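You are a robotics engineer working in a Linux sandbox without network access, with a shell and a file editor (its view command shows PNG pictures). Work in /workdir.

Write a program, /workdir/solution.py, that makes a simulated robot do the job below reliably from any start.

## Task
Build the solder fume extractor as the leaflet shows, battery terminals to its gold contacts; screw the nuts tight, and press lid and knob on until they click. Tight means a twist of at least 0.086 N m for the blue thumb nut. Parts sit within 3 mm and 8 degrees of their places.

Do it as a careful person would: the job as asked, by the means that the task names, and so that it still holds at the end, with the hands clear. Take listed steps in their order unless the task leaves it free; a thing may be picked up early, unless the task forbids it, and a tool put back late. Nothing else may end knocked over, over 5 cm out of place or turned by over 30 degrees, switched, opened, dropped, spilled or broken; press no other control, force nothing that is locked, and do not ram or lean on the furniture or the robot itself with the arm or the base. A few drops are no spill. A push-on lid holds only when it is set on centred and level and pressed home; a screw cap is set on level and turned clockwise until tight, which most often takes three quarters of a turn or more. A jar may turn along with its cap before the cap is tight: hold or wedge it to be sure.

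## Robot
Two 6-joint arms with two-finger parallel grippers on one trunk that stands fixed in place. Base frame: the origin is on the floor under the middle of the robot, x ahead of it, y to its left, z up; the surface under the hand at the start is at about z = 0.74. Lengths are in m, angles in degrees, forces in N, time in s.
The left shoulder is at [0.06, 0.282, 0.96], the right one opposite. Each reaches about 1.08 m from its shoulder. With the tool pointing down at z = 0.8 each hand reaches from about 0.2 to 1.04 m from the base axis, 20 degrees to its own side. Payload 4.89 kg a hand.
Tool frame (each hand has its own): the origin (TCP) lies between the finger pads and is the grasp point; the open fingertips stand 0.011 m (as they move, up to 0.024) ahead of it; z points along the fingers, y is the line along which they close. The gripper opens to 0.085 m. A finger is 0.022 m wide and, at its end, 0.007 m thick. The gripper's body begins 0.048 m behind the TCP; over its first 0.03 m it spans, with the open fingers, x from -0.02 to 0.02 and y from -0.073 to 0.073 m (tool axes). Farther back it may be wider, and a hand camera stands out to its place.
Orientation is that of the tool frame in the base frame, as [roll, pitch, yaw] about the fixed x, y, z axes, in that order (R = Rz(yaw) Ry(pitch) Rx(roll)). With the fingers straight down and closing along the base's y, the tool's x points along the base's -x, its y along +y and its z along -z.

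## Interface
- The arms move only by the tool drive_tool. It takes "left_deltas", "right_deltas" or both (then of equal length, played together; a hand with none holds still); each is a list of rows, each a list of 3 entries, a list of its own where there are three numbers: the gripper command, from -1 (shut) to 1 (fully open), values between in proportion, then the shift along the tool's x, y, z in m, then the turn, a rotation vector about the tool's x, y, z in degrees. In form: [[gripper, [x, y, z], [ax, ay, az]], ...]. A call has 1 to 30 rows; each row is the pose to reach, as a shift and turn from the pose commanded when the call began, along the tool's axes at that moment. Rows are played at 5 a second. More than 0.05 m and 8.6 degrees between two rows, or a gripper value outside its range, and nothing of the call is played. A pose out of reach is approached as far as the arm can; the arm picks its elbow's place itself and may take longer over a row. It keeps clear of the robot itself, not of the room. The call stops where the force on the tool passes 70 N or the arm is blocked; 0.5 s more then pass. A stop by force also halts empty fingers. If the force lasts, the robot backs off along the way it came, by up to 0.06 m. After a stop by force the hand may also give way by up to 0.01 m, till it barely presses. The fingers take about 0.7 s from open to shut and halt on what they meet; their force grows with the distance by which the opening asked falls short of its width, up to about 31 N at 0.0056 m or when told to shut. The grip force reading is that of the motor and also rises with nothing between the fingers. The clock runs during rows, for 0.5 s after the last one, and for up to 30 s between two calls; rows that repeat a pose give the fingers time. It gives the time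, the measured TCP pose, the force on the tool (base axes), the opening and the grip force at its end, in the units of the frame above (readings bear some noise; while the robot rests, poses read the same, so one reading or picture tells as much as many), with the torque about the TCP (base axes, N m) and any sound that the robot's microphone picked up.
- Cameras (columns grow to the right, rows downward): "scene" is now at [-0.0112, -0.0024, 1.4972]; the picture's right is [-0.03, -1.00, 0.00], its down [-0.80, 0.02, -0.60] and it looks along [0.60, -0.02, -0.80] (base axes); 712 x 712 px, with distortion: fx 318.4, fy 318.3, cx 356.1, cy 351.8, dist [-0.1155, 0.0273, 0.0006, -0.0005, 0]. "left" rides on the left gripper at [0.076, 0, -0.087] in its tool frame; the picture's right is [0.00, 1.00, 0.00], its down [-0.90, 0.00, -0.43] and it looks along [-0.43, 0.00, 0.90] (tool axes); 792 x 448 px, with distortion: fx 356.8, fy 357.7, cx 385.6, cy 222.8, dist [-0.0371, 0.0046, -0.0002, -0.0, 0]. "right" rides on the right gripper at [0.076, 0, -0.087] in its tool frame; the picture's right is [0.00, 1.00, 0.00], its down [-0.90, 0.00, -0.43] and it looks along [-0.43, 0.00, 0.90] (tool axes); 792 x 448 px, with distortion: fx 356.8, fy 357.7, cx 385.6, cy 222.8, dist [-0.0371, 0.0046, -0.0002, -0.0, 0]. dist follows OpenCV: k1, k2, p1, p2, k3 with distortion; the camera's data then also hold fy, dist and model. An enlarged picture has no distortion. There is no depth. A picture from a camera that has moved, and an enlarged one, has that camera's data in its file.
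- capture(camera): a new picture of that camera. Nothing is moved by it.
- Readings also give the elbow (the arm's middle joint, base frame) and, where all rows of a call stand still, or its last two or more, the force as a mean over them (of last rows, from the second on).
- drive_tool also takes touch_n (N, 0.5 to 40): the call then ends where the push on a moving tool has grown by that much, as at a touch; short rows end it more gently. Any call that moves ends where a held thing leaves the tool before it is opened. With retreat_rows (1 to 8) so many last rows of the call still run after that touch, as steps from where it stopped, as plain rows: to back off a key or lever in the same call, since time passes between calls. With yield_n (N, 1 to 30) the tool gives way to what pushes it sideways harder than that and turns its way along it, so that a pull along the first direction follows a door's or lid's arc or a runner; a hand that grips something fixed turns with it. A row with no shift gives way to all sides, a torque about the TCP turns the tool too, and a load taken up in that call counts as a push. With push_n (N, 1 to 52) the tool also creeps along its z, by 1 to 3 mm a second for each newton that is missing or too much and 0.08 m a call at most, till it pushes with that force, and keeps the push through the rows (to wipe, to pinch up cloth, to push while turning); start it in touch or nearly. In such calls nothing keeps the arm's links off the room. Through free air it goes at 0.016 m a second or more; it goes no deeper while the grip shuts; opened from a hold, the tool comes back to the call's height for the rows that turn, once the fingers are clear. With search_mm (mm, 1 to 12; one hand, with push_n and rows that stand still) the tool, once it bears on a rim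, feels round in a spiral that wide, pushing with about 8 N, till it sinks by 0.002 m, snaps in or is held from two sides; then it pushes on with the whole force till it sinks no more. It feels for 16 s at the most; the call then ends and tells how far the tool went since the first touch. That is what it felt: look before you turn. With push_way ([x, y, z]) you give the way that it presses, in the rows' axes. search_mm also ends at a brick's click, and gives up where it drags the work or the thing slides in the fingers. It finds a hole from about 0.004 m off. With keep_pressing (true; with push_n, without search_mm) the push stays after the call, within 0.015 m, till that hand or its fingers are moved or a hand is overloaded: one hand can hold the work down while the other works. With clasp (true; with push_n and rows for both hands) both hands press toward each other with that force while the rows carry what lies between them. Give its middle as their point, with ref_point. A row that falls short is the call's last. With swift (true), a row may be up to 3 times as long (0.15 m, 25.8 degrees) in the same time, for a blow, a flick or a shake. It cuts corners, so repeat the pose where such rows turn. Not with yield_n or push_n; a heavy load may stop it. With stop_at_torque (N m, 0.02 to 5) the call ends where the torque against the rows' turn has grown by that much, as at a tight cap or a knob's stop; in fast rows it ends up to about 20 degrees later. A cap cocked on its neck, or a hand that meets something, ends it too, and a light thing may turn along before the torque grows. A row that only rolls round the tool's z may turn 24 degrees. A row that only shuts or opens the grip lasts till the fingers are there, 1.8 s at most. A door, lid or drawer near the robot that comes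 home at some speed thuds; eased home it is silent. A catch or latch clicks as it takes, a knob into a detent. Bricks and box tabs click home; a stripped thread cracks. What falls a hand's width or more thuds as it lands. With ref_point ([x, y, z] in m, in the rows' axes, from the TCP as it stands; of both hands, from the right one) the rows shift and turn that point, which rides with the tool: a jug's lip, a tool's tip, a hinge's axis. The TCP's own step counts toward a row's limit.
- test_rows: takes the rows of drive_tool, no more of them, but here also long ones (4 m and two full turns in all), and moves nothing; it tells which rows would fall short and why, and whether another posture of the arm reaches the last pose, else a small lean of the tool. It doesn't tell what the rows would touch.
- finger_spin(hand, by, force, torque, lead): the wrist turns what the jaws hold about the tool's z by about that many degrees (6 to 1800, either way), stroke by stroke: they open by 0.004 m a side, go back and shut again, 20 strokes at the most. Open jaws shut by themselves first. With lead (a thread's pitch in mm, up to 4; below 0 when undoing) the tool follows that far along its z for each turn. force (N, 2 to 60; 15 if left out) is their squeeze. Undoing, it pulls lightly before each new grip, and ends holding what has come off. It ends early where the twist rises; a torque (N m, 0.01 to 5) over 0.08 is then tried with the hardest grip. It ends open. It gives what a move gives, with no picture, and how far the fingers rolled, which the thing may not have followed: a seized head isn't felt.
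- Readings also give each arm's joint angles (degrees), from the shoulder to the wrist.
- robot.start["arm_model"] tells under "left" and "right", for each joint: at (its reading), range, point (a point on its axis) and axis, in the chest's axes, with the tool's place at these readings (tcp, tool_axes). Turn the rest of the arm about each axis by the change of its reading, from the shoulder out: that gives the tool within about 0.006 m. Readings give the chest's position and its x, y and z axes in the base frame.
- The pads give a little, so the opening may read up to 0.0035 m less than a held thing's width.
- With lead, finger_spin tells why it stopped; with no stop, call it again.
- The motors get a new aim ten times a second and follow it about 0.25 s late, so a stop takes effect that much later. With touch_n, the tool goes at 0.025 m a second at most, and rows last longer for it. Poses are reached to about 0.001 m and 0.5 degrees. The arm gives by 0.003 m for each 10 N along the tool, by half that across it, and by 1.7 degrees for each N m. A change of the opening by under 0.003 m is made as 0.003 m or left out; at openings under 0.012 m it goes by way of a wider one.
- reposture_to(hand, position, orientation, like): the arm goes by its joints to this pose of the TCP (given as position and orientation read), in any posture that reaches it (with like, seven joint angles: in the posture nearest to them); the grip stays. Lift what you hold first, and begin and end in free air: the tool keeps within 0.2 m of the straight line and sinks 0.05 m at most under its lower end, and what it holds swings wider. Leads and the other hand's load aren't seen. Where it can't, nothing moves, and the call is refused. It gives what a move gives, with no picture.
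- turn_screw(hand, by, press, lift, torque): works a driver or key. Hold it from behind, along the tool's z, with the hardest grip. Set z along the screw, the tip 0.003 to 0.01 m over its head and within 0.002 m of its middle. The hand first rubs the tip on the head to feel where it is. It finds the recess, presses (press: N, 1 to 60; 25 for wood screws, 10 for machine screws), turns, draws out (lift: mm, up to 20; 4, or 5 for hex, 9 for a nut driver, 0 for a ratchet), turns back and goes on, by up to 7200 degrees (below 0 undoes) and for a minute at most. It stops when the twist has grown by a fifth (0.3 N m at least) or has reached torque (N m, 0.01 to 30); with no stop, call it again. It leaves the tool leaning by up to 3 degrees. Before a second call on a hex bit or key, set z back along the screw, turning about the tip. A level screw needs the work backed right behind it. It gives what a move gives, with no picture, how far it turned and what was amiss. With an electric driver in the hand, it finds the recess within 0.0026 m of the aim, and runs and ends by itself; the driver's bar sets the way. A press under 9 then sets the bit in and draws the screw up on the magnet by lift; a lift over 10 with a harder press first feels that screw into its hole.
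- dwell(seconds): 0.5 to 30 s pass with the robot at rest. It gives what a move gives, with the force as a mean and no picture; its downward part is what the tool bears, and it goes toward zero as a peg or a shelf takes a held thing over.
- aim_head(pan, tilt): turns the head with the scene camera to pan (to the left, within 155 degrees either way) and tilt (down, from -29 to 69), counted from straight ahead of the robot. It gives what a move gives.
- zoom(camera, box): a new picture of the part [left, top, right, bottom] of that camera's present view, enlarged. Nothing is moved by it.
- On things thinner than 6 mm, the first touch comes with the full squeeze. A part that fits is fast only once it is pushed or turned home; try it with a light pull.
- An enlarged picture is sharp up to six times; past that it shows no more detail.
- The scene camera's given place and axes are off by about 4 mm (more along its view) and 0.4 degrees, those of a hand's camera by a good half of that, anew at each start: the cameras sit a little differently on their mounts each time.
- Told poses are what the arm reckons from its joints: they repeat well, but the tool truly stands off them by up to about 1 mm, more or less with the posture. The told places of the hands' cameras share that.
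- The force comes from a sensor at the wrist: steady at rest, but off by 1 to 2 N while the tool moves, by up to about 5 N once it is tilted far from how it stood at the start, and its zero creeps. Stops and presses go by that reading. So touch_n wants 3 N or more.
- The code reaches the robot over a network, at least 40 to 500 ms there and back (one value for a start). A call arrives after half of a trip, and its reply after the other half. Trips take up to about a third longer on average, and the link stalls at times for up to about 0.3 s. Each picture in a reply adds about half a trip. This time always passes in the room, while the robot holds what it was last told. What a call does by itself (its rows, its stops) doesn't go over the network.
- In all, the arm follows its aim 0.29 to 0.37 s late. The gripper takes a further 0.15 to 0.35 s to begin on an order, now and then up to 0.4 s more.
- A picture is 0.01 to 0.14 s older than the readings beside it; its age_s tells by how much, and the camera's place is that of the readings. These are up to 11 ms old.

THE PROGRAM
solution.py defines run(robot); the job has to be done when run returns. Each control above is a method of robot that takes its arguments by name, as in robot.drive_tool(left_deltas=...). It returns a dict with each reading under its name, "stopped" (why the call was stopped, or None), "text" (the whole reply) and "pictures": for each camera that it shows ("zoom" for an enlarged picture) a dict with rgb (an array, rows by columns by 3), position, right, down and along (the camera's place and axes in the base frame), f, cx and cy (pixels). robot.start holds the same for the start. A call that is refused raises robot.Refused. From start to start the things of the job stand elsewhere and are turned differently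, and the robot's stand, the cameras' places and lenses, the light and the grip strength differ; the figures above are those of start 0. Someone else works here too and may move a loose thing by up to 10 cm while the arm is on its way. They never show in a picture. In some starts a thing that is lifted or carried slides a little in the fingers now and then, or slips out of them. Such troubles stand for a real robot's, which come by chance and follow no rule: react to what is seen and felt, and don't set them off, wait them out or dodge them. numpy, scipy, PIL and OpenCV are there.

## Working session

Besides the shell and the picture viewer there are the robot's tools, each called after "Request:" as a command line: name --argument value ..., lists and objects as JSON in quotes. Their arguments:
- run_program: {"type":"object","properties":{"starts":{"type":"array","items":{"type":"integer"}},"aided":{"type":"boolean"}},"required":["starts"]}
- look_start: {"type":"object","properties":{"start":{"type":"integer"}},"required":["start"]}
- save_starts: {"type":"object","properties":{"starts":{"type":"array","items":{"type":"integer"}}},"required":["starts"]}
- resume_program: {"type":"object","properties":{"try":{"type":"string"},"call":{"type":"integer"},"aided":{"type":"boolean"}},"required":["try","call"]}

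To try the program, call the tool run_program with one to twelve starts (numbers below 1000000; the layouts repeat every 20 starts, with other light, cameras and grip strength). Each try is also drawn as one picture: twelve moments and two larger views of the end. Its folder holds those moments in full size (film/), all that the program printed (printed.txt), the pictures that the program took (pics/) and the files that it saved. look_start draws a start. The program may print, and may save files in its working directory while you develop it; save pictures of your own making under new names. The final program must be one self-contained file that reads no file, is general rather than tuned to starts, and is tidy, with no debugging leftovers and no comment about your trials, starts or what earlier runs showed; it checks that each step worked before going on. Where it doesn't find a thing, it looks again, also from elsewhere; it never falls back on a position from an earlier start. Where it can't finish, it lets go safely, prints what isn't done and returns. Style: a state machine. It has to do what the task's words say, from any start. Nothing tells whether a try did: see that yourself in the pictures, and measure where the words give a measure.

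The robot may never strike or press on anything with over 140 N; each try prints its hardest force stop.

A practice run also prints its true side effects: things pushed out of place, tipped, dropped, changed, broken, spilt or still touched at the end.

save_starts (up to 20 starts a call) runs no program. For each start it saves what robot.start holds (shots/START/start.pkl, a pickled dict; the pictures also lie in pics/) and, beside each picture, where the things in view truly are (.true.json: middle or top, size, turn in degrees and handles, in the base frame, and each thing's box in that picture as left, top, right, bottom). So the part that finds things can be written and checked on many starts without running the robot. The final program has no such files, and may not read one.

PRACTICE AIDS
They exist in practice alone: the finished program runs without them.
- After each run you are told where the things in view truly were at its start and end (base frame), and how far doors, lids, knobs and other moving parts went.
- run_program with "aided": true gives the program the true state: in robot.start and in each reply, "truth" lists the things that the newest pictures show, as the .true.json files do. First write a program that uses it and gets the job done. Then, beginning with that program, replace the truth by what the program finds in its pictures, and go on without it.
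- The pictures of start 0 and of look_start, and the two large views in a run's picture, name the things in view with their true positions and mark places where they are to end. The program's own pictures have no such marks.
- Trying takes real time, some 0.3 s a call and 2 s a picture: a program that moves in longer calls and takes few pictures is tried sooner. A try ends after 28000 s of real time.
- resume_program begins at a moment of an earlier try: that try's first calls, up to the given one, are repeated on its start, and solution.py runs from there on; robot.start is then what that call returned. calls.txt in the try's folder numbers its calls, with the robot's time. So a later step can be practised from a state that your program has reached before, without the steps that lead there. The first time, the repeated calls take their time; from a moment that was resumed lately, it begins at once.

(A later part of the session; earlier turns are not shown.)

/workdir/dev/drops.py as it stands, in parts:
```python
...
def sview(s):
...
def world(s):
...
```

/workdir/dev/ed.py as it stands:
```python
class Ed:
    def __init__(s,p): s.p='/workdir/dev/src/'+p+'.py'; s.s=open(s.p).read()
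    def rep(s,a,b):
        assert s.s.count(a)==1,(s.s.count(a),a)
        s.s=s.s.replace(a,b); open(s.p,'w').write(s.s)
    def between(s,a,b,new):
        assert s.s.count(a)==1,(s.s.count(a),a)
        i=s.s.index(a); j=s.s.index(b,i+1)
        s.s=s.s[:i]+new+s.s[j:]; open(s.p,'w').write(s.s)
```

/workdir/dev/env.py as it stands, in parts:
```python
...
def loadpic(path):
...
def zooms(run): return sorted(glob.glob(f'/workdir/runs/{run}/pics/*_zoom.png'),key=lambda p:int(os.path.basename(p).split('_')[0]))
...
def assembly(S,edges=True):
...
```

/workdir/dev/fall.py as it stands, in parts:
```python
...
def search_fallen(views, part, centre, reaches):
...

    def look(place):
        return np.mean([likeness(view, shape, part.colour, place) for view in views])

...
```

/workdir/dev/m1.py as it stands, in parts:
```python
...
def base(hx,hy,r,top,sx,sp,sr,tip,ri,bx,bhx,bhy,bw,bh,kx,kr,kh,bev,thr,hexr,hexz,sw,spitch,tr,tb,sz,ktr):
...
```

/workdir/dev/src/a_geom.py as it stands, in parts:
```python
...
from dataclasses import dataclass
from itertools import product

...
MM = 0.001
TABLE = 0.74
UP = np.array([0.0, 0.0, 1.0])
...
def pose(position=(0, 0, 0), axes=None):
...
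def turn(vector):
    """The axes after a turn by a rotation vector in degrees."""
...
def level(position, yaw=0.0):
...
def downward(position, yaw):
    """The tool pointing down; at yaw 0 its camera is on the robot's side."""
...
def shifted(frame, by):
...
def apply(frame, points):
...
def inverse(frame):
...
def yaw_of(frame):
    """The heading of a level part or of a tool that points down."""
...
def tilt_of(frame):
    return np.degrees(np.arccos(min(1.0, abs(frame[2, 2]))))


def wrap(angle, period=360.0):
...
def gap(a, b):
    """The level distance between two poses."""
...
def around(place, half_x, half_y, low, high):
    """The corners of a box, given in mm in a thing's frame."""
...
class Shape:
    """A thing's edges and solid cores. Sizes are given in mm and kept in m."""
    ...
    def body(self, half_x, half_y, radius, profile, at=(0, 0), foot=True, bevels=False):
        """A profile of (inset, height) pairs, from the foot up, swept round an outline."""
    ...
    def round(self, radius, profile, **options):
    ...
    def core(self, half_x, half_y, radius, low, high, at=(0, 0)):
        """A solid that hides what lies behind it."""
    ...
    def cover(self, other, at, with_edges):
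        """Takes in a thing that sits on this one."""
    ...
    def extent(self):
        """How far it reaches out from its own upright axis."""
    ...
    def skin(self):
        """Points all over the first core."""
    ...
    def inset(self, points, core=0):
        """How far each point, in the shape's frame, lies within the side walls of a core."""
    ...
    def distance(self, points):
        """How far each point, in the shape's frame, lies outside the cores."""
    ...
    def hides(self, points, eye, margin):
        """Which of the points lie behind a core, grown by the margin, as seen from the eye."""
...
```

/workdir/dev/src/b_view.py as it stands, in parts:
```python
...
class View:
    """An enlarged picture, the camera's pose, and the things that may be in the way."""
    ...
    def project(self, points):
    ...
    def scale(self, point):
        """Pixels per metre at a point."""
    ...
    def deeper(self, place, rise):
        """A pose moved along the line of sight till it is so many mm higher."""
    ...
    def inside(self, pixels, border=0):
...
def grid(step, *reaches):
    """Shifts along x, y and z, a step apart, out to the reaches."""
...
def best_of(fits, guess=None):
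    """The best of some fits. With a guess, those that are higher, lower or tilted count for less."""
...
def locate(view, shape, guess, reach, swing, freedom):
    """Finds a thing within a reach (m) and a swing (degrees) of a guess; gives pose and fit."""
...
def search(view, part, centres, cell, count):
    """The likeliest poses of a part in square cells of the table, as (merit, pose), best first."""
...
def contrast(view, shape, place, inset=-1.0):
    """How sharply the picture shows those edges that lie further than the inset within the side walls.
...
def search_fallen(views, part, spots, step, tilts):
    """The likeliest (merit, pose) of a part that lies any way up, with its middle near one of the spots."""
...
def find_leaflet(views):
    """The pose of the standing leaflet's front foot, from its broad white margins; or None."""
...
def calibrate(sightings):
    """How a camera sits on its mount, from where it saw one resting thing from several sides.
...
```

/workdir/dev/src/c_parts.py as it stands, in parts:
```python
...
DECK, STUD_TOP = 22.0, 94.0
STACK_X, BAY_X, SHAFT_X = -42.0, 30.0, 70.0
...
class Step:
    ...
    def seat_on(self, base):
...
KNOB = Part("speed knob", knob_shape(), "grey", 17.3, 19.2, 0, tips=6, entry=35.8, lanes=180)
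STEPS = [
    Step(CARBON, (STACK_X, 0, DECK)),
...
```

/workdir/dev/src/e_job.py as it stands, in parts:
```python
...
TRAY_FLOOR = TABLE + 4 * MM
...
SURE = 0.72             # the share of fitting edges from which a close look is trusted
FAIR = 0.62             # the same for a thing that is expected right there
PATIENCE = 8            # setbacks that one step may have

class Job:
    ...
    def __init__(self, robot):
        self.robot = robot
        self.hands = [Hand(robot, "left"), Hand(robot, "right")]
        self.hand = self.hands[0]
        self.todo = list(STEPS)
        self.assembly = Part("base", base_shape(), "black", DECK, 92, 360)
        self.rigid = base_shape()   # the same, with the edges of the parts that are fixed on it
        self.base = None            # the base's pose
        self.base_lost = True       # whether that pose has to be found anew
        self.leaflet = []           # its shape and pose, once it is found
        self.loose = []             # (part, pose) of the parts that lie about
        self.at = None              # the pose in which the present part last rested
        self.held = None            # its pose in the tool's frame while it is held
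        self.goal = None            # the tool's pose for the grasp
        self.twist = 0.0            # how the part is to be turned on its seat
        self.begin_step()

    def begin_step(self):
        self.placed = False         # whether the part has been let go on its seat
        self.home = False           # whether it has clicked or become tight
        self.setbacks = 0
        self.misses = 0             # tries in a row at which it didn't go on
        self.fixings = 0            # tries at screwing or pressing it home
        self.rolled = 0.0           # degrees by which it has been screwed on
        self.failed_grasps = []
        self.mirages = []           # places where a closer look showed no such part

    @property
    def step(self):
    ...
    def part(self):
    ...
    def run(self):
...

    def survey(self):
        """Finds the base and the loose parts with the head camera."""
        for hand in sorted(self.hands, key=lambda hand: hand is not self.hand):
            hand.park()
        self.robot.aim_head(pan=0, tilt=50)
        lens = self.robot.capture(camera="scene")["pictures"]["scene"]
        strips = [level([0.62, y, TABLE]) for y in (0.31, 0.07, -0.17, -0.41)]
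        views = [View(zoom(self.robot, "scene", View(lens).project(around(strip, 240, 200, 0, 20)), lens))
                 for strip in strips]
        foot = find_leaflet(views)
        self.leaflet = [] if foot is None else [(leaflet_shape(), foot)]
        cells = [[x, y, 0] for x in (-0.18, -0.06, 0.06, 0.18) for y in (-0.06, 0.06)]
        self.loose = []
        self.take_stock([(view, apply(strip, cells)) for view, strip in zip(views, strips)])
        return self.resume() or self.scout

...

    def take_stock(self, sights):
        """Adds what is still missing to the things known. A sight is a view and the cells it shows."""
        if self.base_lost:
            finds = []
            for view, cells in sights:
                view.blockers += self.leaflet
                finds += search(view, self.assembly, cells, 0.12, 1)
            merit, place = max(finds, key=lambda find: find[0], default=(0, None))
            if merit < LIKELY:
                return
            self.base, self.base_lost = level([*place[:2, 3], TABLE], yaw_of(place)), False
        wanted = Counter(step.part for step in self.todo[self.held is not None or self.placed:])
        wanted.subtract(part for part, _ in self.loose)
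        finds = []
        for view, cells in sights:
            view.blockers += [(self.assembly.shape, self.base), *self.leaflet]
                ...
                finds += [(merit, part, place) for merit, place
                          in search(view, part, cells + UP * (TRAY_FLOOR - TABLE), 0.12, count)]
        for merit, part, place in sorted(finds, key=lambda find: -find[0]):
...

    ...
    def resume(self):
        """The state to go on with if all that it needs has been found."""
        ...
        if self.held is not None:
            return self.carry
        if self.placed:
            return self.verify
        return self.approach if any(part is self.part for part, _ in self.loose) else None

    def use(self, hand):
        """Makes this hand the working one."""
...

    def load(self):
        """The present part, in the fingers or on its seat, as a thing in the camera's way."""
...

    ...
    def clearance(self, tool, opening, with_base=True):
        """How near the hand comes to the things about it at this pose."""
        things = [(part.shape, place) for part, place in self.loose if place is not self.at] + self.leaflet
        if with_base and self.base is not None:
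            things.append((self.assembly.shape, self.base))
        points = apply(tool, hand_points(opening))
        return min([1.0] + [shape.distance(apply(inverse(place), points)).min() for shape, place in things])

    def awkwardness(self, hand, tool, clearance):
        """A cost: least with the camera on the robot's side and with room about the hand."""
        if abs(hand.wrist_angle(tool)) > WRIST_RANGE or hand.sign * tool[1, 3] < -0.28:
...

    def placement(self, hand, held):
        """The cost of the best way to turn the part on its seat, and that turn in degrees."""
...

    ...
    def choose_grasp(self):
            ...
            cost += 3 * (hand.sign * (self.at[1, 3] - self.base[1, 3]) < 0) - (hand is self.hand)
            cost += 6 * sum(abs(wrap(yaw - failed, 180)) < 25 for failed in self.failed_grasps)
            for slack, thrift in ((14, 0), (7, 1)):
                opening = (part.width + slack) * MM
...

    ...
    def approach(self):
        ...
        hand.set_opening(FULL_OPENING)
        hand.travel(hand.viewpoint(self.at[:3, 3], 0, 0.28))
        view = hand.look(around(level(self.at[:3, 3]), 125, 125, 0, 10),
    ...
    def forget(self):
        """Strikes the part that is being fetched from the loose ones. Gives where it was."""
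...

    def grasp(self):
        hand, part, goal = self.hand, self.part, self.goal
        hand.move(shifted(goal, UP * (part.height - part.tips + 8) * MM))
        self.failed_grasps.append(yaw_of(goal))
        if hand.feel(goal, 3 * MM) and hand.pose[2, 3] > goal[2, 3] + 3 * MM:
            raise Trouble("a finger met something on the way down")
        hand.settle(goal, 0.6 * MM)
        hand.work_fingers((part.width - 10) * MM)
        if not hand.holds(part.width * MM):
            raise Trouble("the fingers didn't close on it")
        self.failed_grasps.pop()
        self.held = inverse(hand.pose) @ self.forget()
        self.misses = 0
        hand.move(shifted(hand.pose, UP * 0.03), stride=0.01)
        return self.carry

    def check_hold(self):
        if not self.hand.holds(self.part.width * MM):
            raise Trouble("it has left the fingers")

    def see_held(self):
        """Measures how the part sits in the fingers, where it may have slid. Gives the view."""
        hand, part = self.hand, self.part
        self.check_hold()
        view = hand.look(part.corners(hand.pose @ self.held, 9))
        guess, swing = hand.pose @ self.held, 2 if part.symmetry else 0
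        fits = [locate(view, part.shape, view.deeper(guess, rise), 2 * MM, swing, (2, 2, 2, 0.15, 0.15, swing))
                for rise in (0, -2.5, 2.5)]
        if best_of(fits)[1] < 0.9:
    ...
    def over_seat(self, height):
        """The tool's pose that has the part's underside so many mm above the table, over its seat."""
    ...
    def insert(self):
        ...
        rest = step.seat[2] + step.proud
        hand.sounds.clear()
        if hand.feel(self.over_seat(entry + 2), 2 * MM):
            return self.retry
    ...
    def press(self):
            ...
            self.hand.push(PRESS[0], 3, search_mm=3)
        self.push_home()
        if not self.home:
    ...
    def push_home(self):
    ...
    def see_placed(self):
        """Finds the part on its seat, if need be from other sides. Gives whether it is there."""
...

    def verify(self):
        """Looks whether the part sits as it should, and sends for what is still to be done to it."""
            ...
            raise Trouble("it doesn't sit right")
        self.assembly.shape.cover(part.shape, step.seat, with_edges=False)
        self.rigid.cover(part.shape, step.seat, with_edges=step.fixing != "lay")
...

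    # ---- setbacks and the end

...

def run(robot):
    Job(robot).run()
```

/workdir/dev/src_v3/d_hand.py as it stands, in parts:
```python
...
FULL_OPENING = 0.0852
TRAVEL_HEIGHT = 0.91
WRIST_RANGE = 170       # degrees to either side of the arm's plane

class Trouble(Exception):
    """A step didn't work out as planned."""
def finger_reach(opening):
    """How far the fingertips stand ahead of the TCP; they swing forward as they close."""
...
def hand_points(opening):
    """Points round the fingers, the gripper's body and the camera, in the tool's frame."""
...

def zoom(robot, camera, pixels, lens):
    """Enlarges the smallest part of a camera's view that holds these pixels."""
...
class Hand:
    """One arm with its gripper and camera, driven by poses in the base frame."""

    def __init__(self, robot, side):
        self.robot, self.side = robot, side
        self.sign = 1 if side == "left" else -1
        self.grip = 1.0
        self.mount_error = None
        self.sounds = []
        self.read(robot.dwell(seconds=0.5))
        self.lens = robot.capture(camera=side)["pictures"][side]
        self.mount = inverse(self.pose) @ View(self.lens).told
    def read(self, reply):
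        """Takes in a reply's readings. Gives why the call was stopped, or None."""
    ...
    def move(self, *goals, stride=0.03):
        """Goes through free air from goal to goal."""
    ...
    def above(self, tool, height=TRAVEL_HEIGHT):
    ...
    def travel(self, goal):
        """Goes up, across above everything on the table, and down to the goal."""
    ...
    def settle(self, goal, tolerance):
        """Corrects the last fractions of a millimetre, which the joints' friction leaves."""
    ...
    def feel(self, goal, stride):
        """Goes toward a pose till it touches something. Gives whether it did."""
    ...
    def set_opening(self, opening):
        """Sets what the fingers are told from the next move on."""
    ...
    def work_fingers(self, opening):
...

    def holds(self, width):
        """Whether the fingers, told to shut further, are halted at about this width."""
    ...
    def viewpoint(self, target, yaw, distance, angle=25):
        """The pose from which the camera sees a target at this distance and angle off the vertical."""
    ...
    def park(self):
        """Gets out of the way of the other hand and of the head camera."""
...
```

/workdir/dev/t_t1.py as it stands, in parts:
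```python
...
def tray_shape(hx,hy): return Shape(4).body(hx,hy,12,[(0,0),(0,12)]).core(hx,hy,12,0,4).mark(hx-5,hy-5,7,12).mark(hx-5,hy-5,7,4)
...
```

View /workdir/dev/v/a.png

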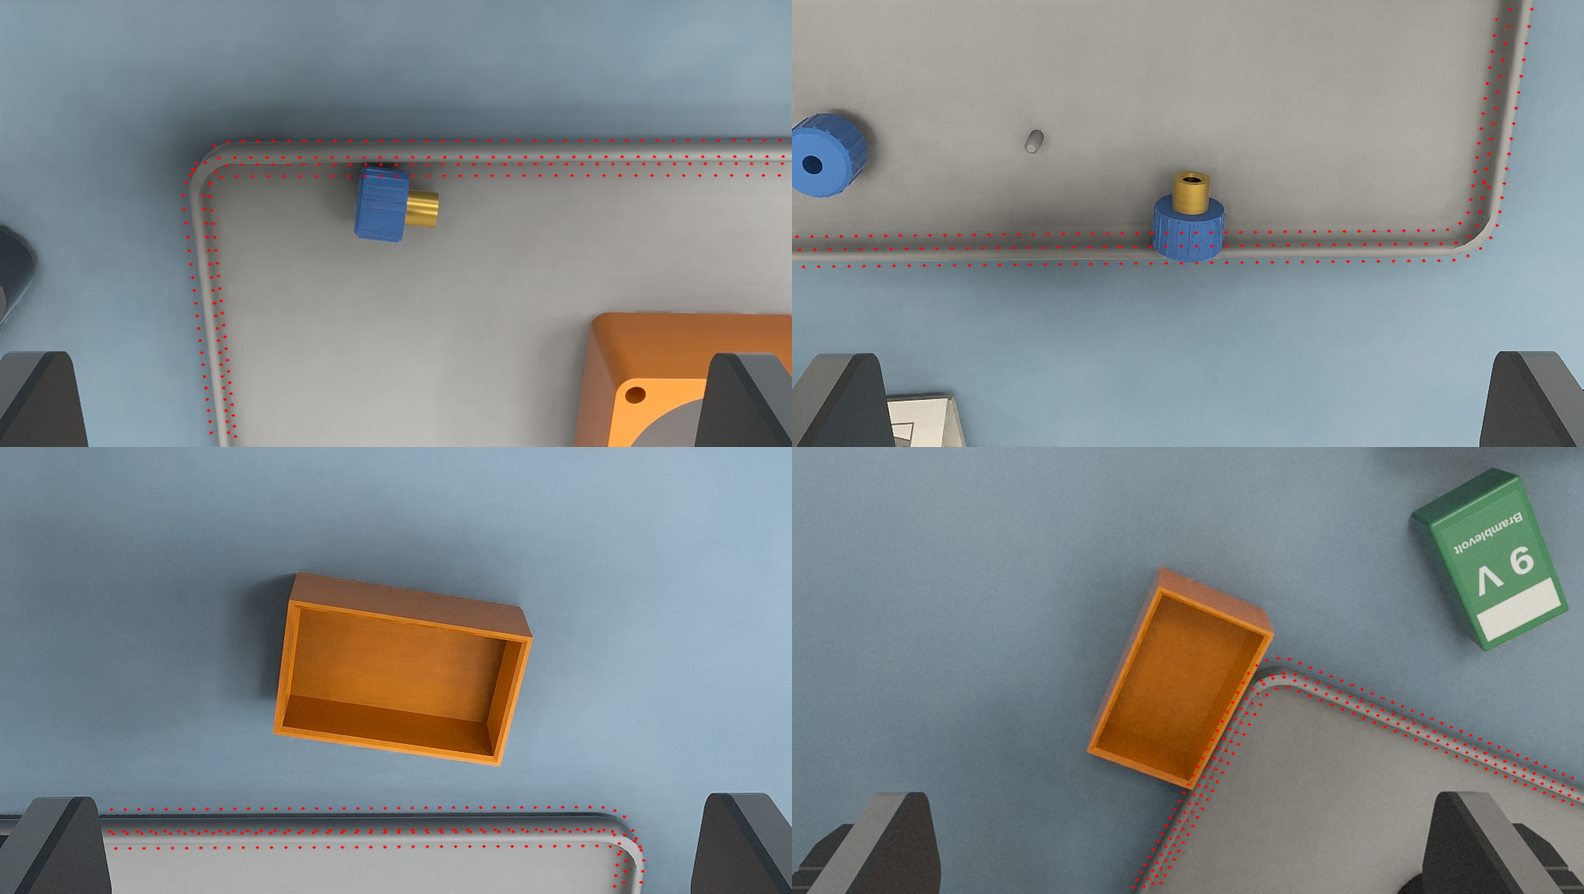

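```bash
cd /workdir/dev; cat > e6.py <<'EOF'
from ed import Ed
e=Ed('c_parts')
e.rep('def leaflet_shape():','''def tray_shape():
    """The rim of a tray, which a finger may meet beside a fallen part."""
    shape = Shape(3).body(105, 100, 12, [(1.5, 0), (0, 11)]).core(103, 98, 12, 0, 1)
    for side in (-1, 1):
        shape.core(2, 93, 0, 0, 12, (103 * side, 0)).core(98, 2, 0, 0, 12, (0, 98 * side))
    return shape


def leaflet_shape():''')
EOF
python3 e6.py; cat > t_t2.py <<'EOF'
exec(open('t_g1.py').read().split("if __name__")[0])
T=tray_shape()
for k,(s,A) in enumerate(W):
    c=np.array(A['t']['centre']); v=sview(s); v.blockers+=world(s)
    trays=[level([*t['centre'][:2],TABLE],t['yaw']+90) for t in s['truth'] if 'tray' in t['name']]
    ins=[T.inset(apply(inverse(t),[c]))[0] for t in trays]
    if not trays or min(map(abs,ins))>0.04 or not v.inside(v.project(c),60):
        if k%6: continue
    t0=time.time()
    p,sh=locate(v,T,level([*c[:2],TABLE]),0.14,12,(10,10,0,0,0,4))
    p,sh=locate(v,T,p,0.01,3,(3,3,0,0,0,2))
    print(k,'true inset %4d'%(min(ins,key=abs)*1000) if ins else '','fit %4d'%(T.inset(apply(inverse(p),[c]))[0]*1000),'share %.2f'%sh,'contrast %.2f'%contrast(v,T,p)[1],'%.1fs'%(time.time()-t0))
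EOF
OMP_NUM_THREADS=1 python3 t_t2.py
```

```text
0 true inset   12 fit   13 share 0.98 contrast 1.02 0.9s
2 true inset   10 fit   12 share 1.00 contrast 0.93 0.6s
6 true inset   11 fit   11 share 0.97 contrast 0.96 0.8s
9 true inset   17 fit   16 share 0.98 contrast 0.94 0.6s
10 true inset  -27 fit  -32 share 0.98 contrast 0.97 0.7s
12 true inset -117 fit   11 share 0.43 contrast 0.38 0.6s
18 true inset   62 fit   65 share 1.00 contrast 0.96 0.7s
21 true inset  -26 fit   25 share 0.66 contrast 0.52 0.6s
24 true inset  -96 fit   -8 share 0.50 contrast 0.37 0.7s
30 true inset  -85 fit   30 share 0.44 contrast 0.30 0.6s
31 true inset  -34 fit  -35 share 0.95 contrast 0.97 0.5s
33 true inset   30 fit   30 share 0.97 contrast 1.00 0.6s
34 true inset   12 fit   12 share 0.98 contrast 0.90 0.7s
36 true inset   10 fit   11 share 0.90 contrast 0.89 0.8s
39 true inset   16 fit   17 share 0.69 contrast 0.81 1.0s
42 true inset   83 fit   83 share 0.84 contrast 0.82 1.0s
43 true inset   29 fit   26 share 0.96 contrast 0.93 0.8s
44 true inset   12 fit   48 share 0.77 contrast 0.72 0.5s
46 true inset   33 fit   33 share 0.98 contrast 1.00 0.7s
47 true inset   37 fit   35 share 0.97 contrast 1.01 0.5s
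48 true inset   50 fit   30 share 0.85 contrast 0.72 0.9s
54 true inset   16 fit   14 share 0.98 contrast 0.98 0.8s
56 true inset  -25 fit  -23 share 0.62 contrast 0.81 0.5s
57 true inset   38 fit   39 share 0.98 contrast 1.02 0.6s
58 true inset  -30 fit  -31 share 0.99 contrast 1.01 0.6s
60 true inset  -34 fit  -35 share 0.88 contrast 0.87 0.7s
61 true inset   39 fit   39 share 0.96 contrast 0.90 0.7s
66 true inset  -57 fit   52 share 0.50 contrast 0.44 0.6s
70 true inset  -29 fit  -31 share 0.96 contrast 1.00 0.5s
71 true inset  -17 fit  -43 share 0.68 contrast 0.63 0.6s
72 true inset -119 fit   33 share 0.63 contrast 0.54 0.5s
74 true inset  -23 fit  -22 share 0.94 contrast 0.96 0.5s
78 true inset   60 fit   60 share 1.00 contrast 0.95 0.5s
80 true inset   39 fit   39 share 1.00 contrast 0.94 0.7s
81 true inset   23 fit   23 share 1.00 contrast 0.92 0.6s
84 true inset   13 fit   11 share 0.98 contrast 0.99 0.6s
90 true inset   39 fit   36 share 0.91 contrast 0.92 0.7s
91 true inset  -23 fit  -21 share 1.00 contrast 0.92 0.6s
93 true inset   17 fit   16 share 1.00 contrast 0.98 0.7s
96 true inset  -26 fit  -30 share 0.80 contrast 0.83 0.6s
```

```bash
cd /workdir/dev; cat v/h2.txt; cat > t_s1.py <<'EOF'
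exec(open('env.py').read())
for p,y in zip(zooms('012_start44')[:4],(0.31,0.07,-0.17,-0.41)):
    v=View(loadpic(p)); xs=np.arange(0.2,1.1,0.01)
    for dy in (-0.12,0.12):
        m=v.inside(v.project(np.column_stack([xs,xs*0+y+dy,xs*0+TABLE])),10); print(y,dy,xs[m].min().round(2),xs[m].max().round(2),round(v.scale(np.array([.6,y,TABLE]))))
EOF
python3 t_s1.py
```

```text
0.31 -0.12 0.32 1.02 1300
0.31 0.12 0.32 1.02 1300
0.07 -0.12 0.35 0.96 1459
0.07 0.12 0.35 0.96 1459
-0.17 -0.12 0.34 0.96 1443
-0.17 0.12 0.34 0.96 1443
-0.41 -0.12 0.3 1.07 1179
-0.41 0.12 0.3 1.07 1179
```

```bash
cd /workdir/dev; cat > e7.py <<'EOF'
from ed import Ed
e=Ed('d_hand')
e.rep('''    def __init__(self, robot, side):
        self.robot, self.side = robot, side
''','''    def __init__(self, robot, side, sounds):
        self.robot, self.side, self.sounds = robot, side, sounds
''')
e.rep('''        self.mount_error = None
        self.sounds = []
''','''        self.width = 0.0    # of the thing last seized
        self.mount_error = None
''')
e.between('    def holds(self, width):','    def look(','''    def seize(self, width):
        self.width = width
        self.work_fingers(width - 10 * MM)

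    def holds(self):
        """Whether the fingers are still halted by the thing that they seized."""
        told = (self.grip + 1) / 2 * FULL_OPENING
        return abs(self.opening - self.width) < 4 * MM and self.opening > told + 4 * MM

''')
e.rep('''def zoom(robot,''','''def righting_grasps(part, place):
    """Yields grasps on a fallen part after which it can be set down on a face, at best on its underside.

    Each is a cost, the tool's pose, the width gripped, and the part's axes when it is set down by
    a tool that closes along y.
    """
    shape = part.shape
    topple = 14 if np.ptp(shape.cores[0][5:]) < 6 * MM else 0   # too thin to stand on its side
    if not part.symmetry:
        place = place @ level(0, np.degrees(np.arctan2(place[2, 1], place[2, 0])))
    for face, spin, lean in product(Rotation.create_group("O").as_matrix(),
                                    range(0, 1 if part.symmetry else 90, 15), range(-20, 71, 5)):
        rest = turn([0, -topple * face[0, 2], 0]) @ face @ turn([0, 0, spin])
        across, _, along = axes = (downward(0, 0)[:3, :3] @ turn([0, lean, 0])).T
        up = rest @ place[2, :3]
        slant = np.degrees(np.arccos(np.clip(-along @ up, -1, 1)))
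        if slant > 35:
            continue
        points, middle = shape.rims[:, :3] @ rest.T, rest @ shape.middle()
        sides = points[points[:, 2] > points[:, 2].min() + 4 * MM, 1]
        width = np.ptp(sides)
        deepest = ((points - middle) @ along).min() + FINGER_DEPTH
        for aside, past in ((0, 9), (0, 3), (6, 7), (-6, 7)):
            tip = middle + across * aside * MM + along * min(past * MM, deepest)
            for normal, room in ((UP, 4 * MM), (up, 2 * MM)):
                corner = tip @ normal - 11 * MM * abs(across @ normal) - (width / 2 + 13 * MM) * abs(normal[1])
                tip = tip + normal * max(0.0, (points @ normal).min() + room - corner)
            tip[1] = middle[1] = (sides.min() + sides.max()) / 2
            miss = np.linalg.norm(tip - middle - along * min(9 * MM, deepest)) / MM
            cost = 10 * (1 - face[2, 2]) + (lean / 45) ** 2 + (slant / 30) ** 2 + (miss / 6) ** 2
            tool = pose(tip - along * finger_reach(width), axes.T)
            yield cost, place @ pose(axes=rest.T) @ tool, width, rest


def zoom(robot,''')
e.rep('''WRIST_RANGE = 170 ''','''FINGER_DEPTH = 0.028    # how far a part may reach in between the fingers
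WRIST_RANGE = 170 ''')

e=Ed('c_parts')
e.rep('''STEPS = [''','''TRAY = tray_shape()
STEPS = [''')

e=Ed('e_job')
e.rep('''        self.hands = [Hand(robot, "left"), Hand(robot, "right")]
''','''        self.sounds = []
        self.hands = [Hand(robot, "left", self.sounds), Hand(robot, "right", self.sounds)]
''')
e.rep('''        self.twist = 0.0 ''','''        self.rest = None            # the part's axes, should it have to be set down on the table
        self.twist = 0.0 ''')
e.rep('''        self.placed = False         # whether''','''        self.fallen = False         # whether the part may lie any way up
        self.placed = False         # whether''')
e.rep('''showed no such part
''','''showed no such part
        self.tray = []              # shape and pose of a tray beside the fallen part
''')
e.between('    def survey(self):','    def take_stock(','''    def head_sights(self):
        """Views of the table from the head camera, each with the middles of the cells that it shows."""
        for hand in sorted(self.hands, key=lambda hand: hand is not self.hand):
            hand.park()
        self.robot.aim_head(pan=0, tilt=50)
        lens = self.robot.capture(camera="scene")["pictures"]["scene"]
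        strips = [level([0.62, y, TABLE]) for y in (0.31, 0.07, -0.17, -0.41)]
        views = [View(zoom(self.robot, "scene", View(lens).project(around(strip, 240, 200, 0, 20)), lens))
                 for strip in strips]
        foot = find_leaflet(views)
        self.leaflet = [] if foot is None else [(leaflet_shape(), foot)]
        cells = [[x * CELL, y * CELL, 0] for x in range(-2, 3) for y in (-0.5, 0.5)]
        return [(view, apply(strip, cells)) for view, strip in zip(views, strips)]

    def hand_sights(self, spot, yaw=0):
        """The same from a hand's camera, of the table about a spot."""
        target = np.array([*spot[:2], TABLE])
        hand = self.reach_for(target)
        if hand.sign * target[1] < -0.2:
            return []
        hand.travel(self.vantage(target, yaw, 0.31))
        view = hand.look(around(level(target), 180, 180, 0, 20), self.load())
        return [(view, target + grid(CELL, 0.13, 0.13, 0))]

    def scouting(self):
        """Yields the hand cameras' sights of the table, from the base outward."""
        near = np.array([0.6, 0, TABLE]) if self.base is None else self.base[:3, 3]
        for x, y, yaw in [(0, 0, 0), (0, 0.24, 0), (0, -0.24, 0), (-0.15, 0.12, 0), (-0.15, -0.12, 0),
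                          (0.04, 0.1, 80), (0.04, -0.1, -80), (0, 0.42, 0), (0, -0.42, 0)]:
            yield self.hand_sights(near + [x, y, 0], yaw)

    def survey(self):
        """Finds the base and the loose parts with the head camera."""
        sights = self.head_sights()
        self.loose = []
        self.take_stock(sights)
        return self.resume() or self.scout

    def scout(self):
        """Looks from close by for what the head camera missed. A part that isn't found may have fallen over."""
        for sights in self.scouting():
            self.take_stock(sights)
            if self.resume():
                return self.resume()
        if self.base_lost:
            raise Trouble("the base isn't in sight")
        self.at, self.fallen = self.base, True
        return self.seek

''')
e.rep('''"""Adds what is still missing to the things known. A sight is a view and the cells it shows."""''','''"""Adds what is still missing to the things known."""''')
e.rep("search(view, self.assembly, cells, 0.12, 1)","search(view, self.assembly, cells, CELL, 1)")
e.rep("(TRAY_FLOOR - TABLE), 0.12, count)]","(TRAY_FLOOR - TABLE), CELL, count)]")
e.rep("self.todo[self.held is not None or self.placed:])","self.todo[self.held is not None or self.placed or self.fallen:])")
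e.rep('''            return self.carry
        if self.placed:
            return self.verify
''','''            return self.set_down if self.fallen else self.carry
        if self.placed or self.fallen:
            return self.verify if self.placed else self.seek
''')
e.rep('''    def load(self):''','''    def reach_for(self, target):
        """Gets a hand ready to look at a target: the working one, unless the other is much nearer."""
        if self.held is None:
            if self.hand.sign * target[1] < -0.15:
                self.use(self.hands[0 if target[1] > 0 else 1])
            self.hand.set_opening(FULL_OPENING)
        return self.hand

    def vantage(self, target, yaw, distance):
        """A pose from which the hand's camera sees a target; further off if there is no room so near."""
        tools = [self.hand.viewpoint(target, yaw, distance + more) for more in (0, 0.04, 0.08, 0.12, 0.16)]
        return next((tool for tool in tools if self.clearance(tool, FULL_OPENING) > 0.008), tools[-1])

    def things(self, with_base=True):
        """Shapes and poses of all that is known on the table, but for the present part."""
        things = [(part.shape, place) for part, place in self.loose if place is not self.at]
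        if with_base and self.base is not None:
            things.append((self.assembly.shape, self.base))
        return things + self.leaflet + self.tray

    def load(self):''')
e.between('''        things = [(part.shape, place) for part, place in self.loose if place is not self.at] + self.leaflet''','    def awkwardness(','''        points = apply(tool, hand_points(opening))
        return min([1.0] + [shape.distance(apply(inverse(place), points)).min()
                            for shape, place in self.things(with_base)])

''')
e.rep("        hand.travel(hand.viewpoint(self.at[:3, 3], 0, 0.28))","        hand.travel(self.vantage(self.at[:3, 3], 0, 0.28))")
e.rep("            cost += 6 * sum(abs(wrap(yaw - failed, 180)) < 25 for failed in self.failed_grasps)\n","            cost += self.doubt(tool)\n")
e.rep('''    def placement(self, hand, held):''','''    def doubt(self, tool):
        """A cost for being like a grasp that has failed."""
        return 6 * sum(abs(tool[:3, 1] @ failed[:3, 1]) > 0.9 and gap(tool, failed) < 0.02
                       for failed in self.failed_grasps)

    def placement(self, hand, held):''')
e.between('    def grasp(self):','    def see_held(','''    def grasp(self):
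        part = self.part
        self.rest = turn([0, 0, yaw_of(self.at) - yaw_of(self.goal)])
        self.take(self.goal, part.width * MM, (part.height - part.tips) * MM)
        return self.carry

    def take(self, goal, width, depth):
        """Feels the fingers down by the depth to the goal, grips the part and lifts it."""
        hand = self.hand
        hand.move(goal @ pose([0, 0, -depth - 8 * MM]))
        self.failed_grasps.append(goal)
        if hand.feel(goal, 3 * MM) and hand.pose[2, 3] > goal[2, 3] + 3 * MM:
            raise Trouble("a finger met something on the way down")
        hand.settle(goal, 0.6 * MM)
        hand.seize(width)
        if not hand.holds():
            raise Trouble("the fingers didn't close on it")
        self.failed_grasps.pop()
        self.held = inverse(hand.pose) @ self.forget()
        self.misses = 0
        self.sounds.clear()
        hand.move(shifted(hand.pose, UP * 0.03), stride=0.01)

    def check_hold(self):
        if not self.hand.holds():
            raise Trouble("it has left the fingers")

''')
e.rep('''        hand.sounds.clear()
        if hand.feel(self.over_seat(entry + 2)''','''        if hand.feel(self.over_seat(entry + 2)''')
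e.rep('''        hand.sounds.clear()
        self.push_home()''','''        self.push_home()''')
e.between('    def verify(self):','        self.assembly.shape.cover(','''    def sits(self):
        """Whether the part's last pose is on its seat, though it may still have to go home."""
        off, symmetry = inverse(self.step.seat_on(self.base)) @ self.at, self.part.symmetry
        return (gap(off, pose()) < 3 * MM and off[2, 3] < (self.step.proud + 4.5) * MM
                and max(tilt_of(off), abs(wrap(yaw_of(off), symmetry)) if symmetry else 0) < 6)

    def verify(self):
        """Looks whether the part sits as it should, and sends for what is still to be done to it."""
        step, part = self.step, self.part
        if not (self.see_placed() and self.sits() or self.home):
            self.placed, self.fallen = False, True
            raise Trouble("it doesn't sit on its seat")
        if step.fixing != "lay" and not self.home:
            self.fixings += 1
            if self.fixings > 4:
                raise Trouble("it doesn't go home")
            return self.screw if step.fixing == "screw" else self.tamp
''')
e.between('    # ---- setbacks and the end','def run(robot):','''    # ---- righting a part that has fallen

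    def suspects(self):
        """Yields what may be the fallen part, as a view and a pose; looks further afield as they run out."""
        shape, tried = self.part.shape, []
        step = max(2 * MM, shape.extent() / 11)
        cell = grid(step, CELL / 2, CELL / 2, 0) + UP * shape.cores[0][2:4].min()
        ledges = apply(self.base, MM * np.array(LEDGES))
        looks = chain((look() for look in (lambda: self.hand_sights(self.at[:3, 3]), self.head_sights)),
                      self.scouting())
        for sights in looks:
            finds = []
            for view, cells in sights:
                view.blockers += self.things()
                finds += [(*search_fallen([view], self.part, middle + cell, step, range(0, 181, 30)), view)
                          for middle in (*cells, *ledges)]
            for merit, place, view in sorted(finds, key=lambda find: -find[0])[:3]:
                if merit > FAINT and all(np.linalg.norm(place[:3, 3] - at) > 0.015 for at in tried):
                    tried.append(place[:3, 3])
                    yield view, place

    def examine(self, first_view, guess):
        """Looks closely at a suspect from two sides. Gives its merit and its pose."""
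        shape = self.part.shape
        middle = apply(guess, shape.middle())
        hand = self.reach_for(middle)
        if hand.mount_error is None:
            self.calibrate()
        step = max(1.5 * MM, shape.extent() / 12)
        line = np.array([first_view.deeper(pose(middle), rise)[:3, 3] for rise in np.arange(-30, 31, step / MM)])
        line = line[line[:, 2] > min(TABLE, middle[2])]
        spots = (line[:, None] + grid(step, 0.013, 0.013, 0)).reshape(-1, 3)
        frame = (line[[0, -1], None] + grid(shape.extent() + 0.02, *[shape.extent() + 0.021] * 2, 0))

        def cost(tool):
            back = inverse(self.base)
            hidden = self.assembly.shape.hides(apply(back @ guess, shape.skin()), (back @ tool @ hand.mount)[:3, 3], 0)
            return 5 * hidden.mean() + self.awkwardness(hand, tool, 1)

        views = []
        for tool in sorted((self.vantage(middle, yaw, 0.23) for yaw in (0, 70, -70, 135, -135)), key=cost)[:2]:
            hand.travel(tool)
            views.append(hand.look(frame.reshape(-1, 3), self.things()))
        return search_fallen(views, self.part, spots, step, range(0, 181, 15))

    def see_tray(self):
        """Looks whether the rim of a tray is near the part."""
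        self.tray, spot = [], np.array([*self.at[:2, 3], TABLE])
        view = self.hand.look(around(level(spot), 150, 150, 0, 10), self.things())
        rough = [locate(view, TRAY, level(spot + [x, y, 0]), 0.07, 9, (10, 10, 0, 0, 0, 4))[0]
                 for x, y in product((-0.07, 0.07), repeat=2)]
        fits = [locate(view, TRAY, place, 0.01, 3, (3, 3, 0, 0, 0, 2))[0] for place in rough]
        place, score = best_of((place, contrast(view, TRAY, place)[1]) for place in fits)
        if score > SURE:
            self.tray = [(TRAY, place)]

    def seek(self):
        """Finds the fallen part, and how it lies."""
        for suspect in self.suspects():
            merit, place = self.examine(*suspect)
            if merit > CLEAR:
                break
        else:
            raise Trouble("it isn't in sight")
        self.at = place
        self.see_tray()
        if self.sits() and (self.step.fixing != "lay" or self.setbacks < 3):
            self.placed, self.fallen = True, False
            return self.verify
        if tilt_of(place) > 4:
            return self.pick_up
        self.at, self.fallen = level(place[:3, 3], yaw_of(place)), False
        self.loose.append((self.part, self.at))
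        return self.measure

    def pick_up(self):
        """Takes the fallen part in the way that brings it nearest to standing upright."""
        options = []
        for cost, tool, width, rest in righting_grasps(self.part, self.at):
            room = self.clearance(tool, width + 10 * MM)
            options += [(cost + self.doubt(tool) + 3 * self.awkwardness(hand, tool, room) / 2
                         - (hand is self.hand), hand, tool, width, rest) for hand in self.hands]
        _, hand, tool, width, self.rest = min(options, key=lambda option: option[0])
        self.use(hand).set_opening(width + 10 * MM)
        hand.travel(shifted(tool @ pose([0, 0, -0.04]), UP * 0.02))
        self.take(tool, width, FINGER_DEPTH)
        return self.set_down

    def set_down(self):
        """Sets the held part on the bare table in front of the base."""
        hand, shape = self.hand, self.part.shape
        axes = turn([0, 0, 90 * hand.sign]) @ self.rest
        offset = [*(-axes @ shape.middle())[:2], -(shape.rims[:, :3] @ axes[2]).min()]
        places = [pose(self.base[:3, 3] + [x, y, 0] + offset, axes) for x in (-0.17, -0.2) for y in (0, 0.05, -0.05)]
        place = max(places, key=lambda place: min(self.clearance(place @ inverse(self.held), FULL_OPENING), 0.01))
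        goal = place @ inverse(self.held)
        hand.travel(shifted(goal, UP * 0.04))
        self.check_hold()
        if not hand.feel(shifted(goal, UP * 0.005), 3 * MM):
            hand.feel(shifted(goal, -UP * 0.008), MM)
        hand.work_fingers(hand.width + 14 * MM)
        self.at, self.held = place, None
        hand.move(shifted(hand.pose @ pose([0, 0, -0.05]), UP * 0.01), stride=0.01)
        return self.seek

    # ---- setbacks and the end

    def recover(self):
        """Backs off after a setback and picks up the work from what is known."""
        hand = self.hand
        if self.held is not None and not hand.holds():
            self.at, self.held, self.fallen = hand.pose @ self.held, None, True
        if self.held is None:
            hand.work_fingers(hand.opening + 8 * MM)
        elif not self.base_lost and self.setbacks > 1:
            self.fallen = True
        hand.move(hand.above(hand.pose), stride=0.015)
        near_by = self.base_lost and self.base is not None and self.setbacks % 2
        return self.resume() or (self.scout if near_by else self.survey)

    def finish(self):
        """Puts down what is still held and takes the hands away."""
        if self.held is not None and self.hand.holds():
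            self.set_down()
        for hand in sorted(self.hands, key=lambda hand: hand is not self.hand):
            hand.park()
        return None


''')
e.rep('''PATIENCE = 8 ''','''FAINT = 0.3             # the merit from which a fallen part is suspected
CLEAR = 0.42            # and that from which two close looks confirm it
CELL = 0.12             # the table is searched in squares of this size
LEDGES = [(45, 0, DECK), (STACK_X, 0, DECK), (STACK_X, 0, 50), (STACK_X, 0, 80)]    # to fall on, on the base
PATIENCE = 8 ''')
e=Ed('a_geom')
e.rep("from itertools import product","from itertools import chain, product")
e.rep("min(1.0, abs(frame[2, 2]))","np.clip(frame[2, 2], -1, 1)")
EOF
python3 e7.py; grep -n "tilt_of" src/*.py; cat v/h2.txt
```

```text
src/a_geom.py:74:def tilt_of(frame):
src/b_view.py:205:        return fit[1] - min(0.015 * abs(off[2, 3]) / MM, 0.08) - 0.006 * tilt_of(off)
src/e_job.py:488:                and max(tilt_of(off), abs(wrap(yaw_of(off), symmetry)) if symmetry else 0) < 6)
src/e_job.py:612:        if tilt_of(place) > 4:
src/x_ins.py:24:        print('creep %.2f held'%creep,np.round(held[:3,3]*1000,2),round(tilt_of(held),1),round(s,2),'base',np.round(b0[:3,3]*1000,2),np.round(base[:3,3]*1000,2),round(yaw_of(base),2),round(s0,2),round(s2,2))
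src/z_spy.py:80:        if name=='align': log('    held',np.round(self.held[:3,3]*1000,2),'tilt %.1f'%tilt_of(self.held))
```

```bash
cd /workdir/dev; ls; ls src; wc -l src/*.py; ps aux | grep t_h2 | head -3; tail -40 v/h2.txt
```

```text
b4.txt
build.py
bx.py
drops.py
e1.py
e2.py
e3.py
e4.py
e5.py
e6.py
e7.py
ed.py
env.py
fall.py
frozen
g1.py
g2.py
g3.py
g4.py
g5.py
g6.py
lib0.py
m1.py
m2.py
measure.py
mont.py
mount0L.pkl
mount0left.pkl
mount0right.pkl
src
src_v0
src_v1
src_v2
src_v3
sumlog.py
t_b1.py
t_b2.py
t_b3.py
t_b4.py
t_d0.py
t_f1.py
t_f2.py
t_f3.py
t_f4.py
t_f5.py
t_f6.py
t_f7.py
t_g1.py
t_g2.py
t_g3.py
t_h1.py
t_h2.py
t_l0.py
t_m1.py
t_m2.py
t_s1.py
t_t1.py
t_t2.py
t_u1.py
t_u2.py
tri.py
v
a_geom.py
b_view.py
c_parts.py
d_hand.py
e_job.py
e_proto.py
x_drop.py
x_gather.py
x_ins.py
z_spy.py
   261 src/a_geom.py
   362 src/b_view.py
   171 src/c_parts.py
   217 src/d_hand.py
   673 src/e_job.py
   109 src/e_proto.py
    68 src/x_drop.py
    31 src/x_gather.py
    37 src/x_ins.py
    98 src/z_spy.py
  2027 total
```

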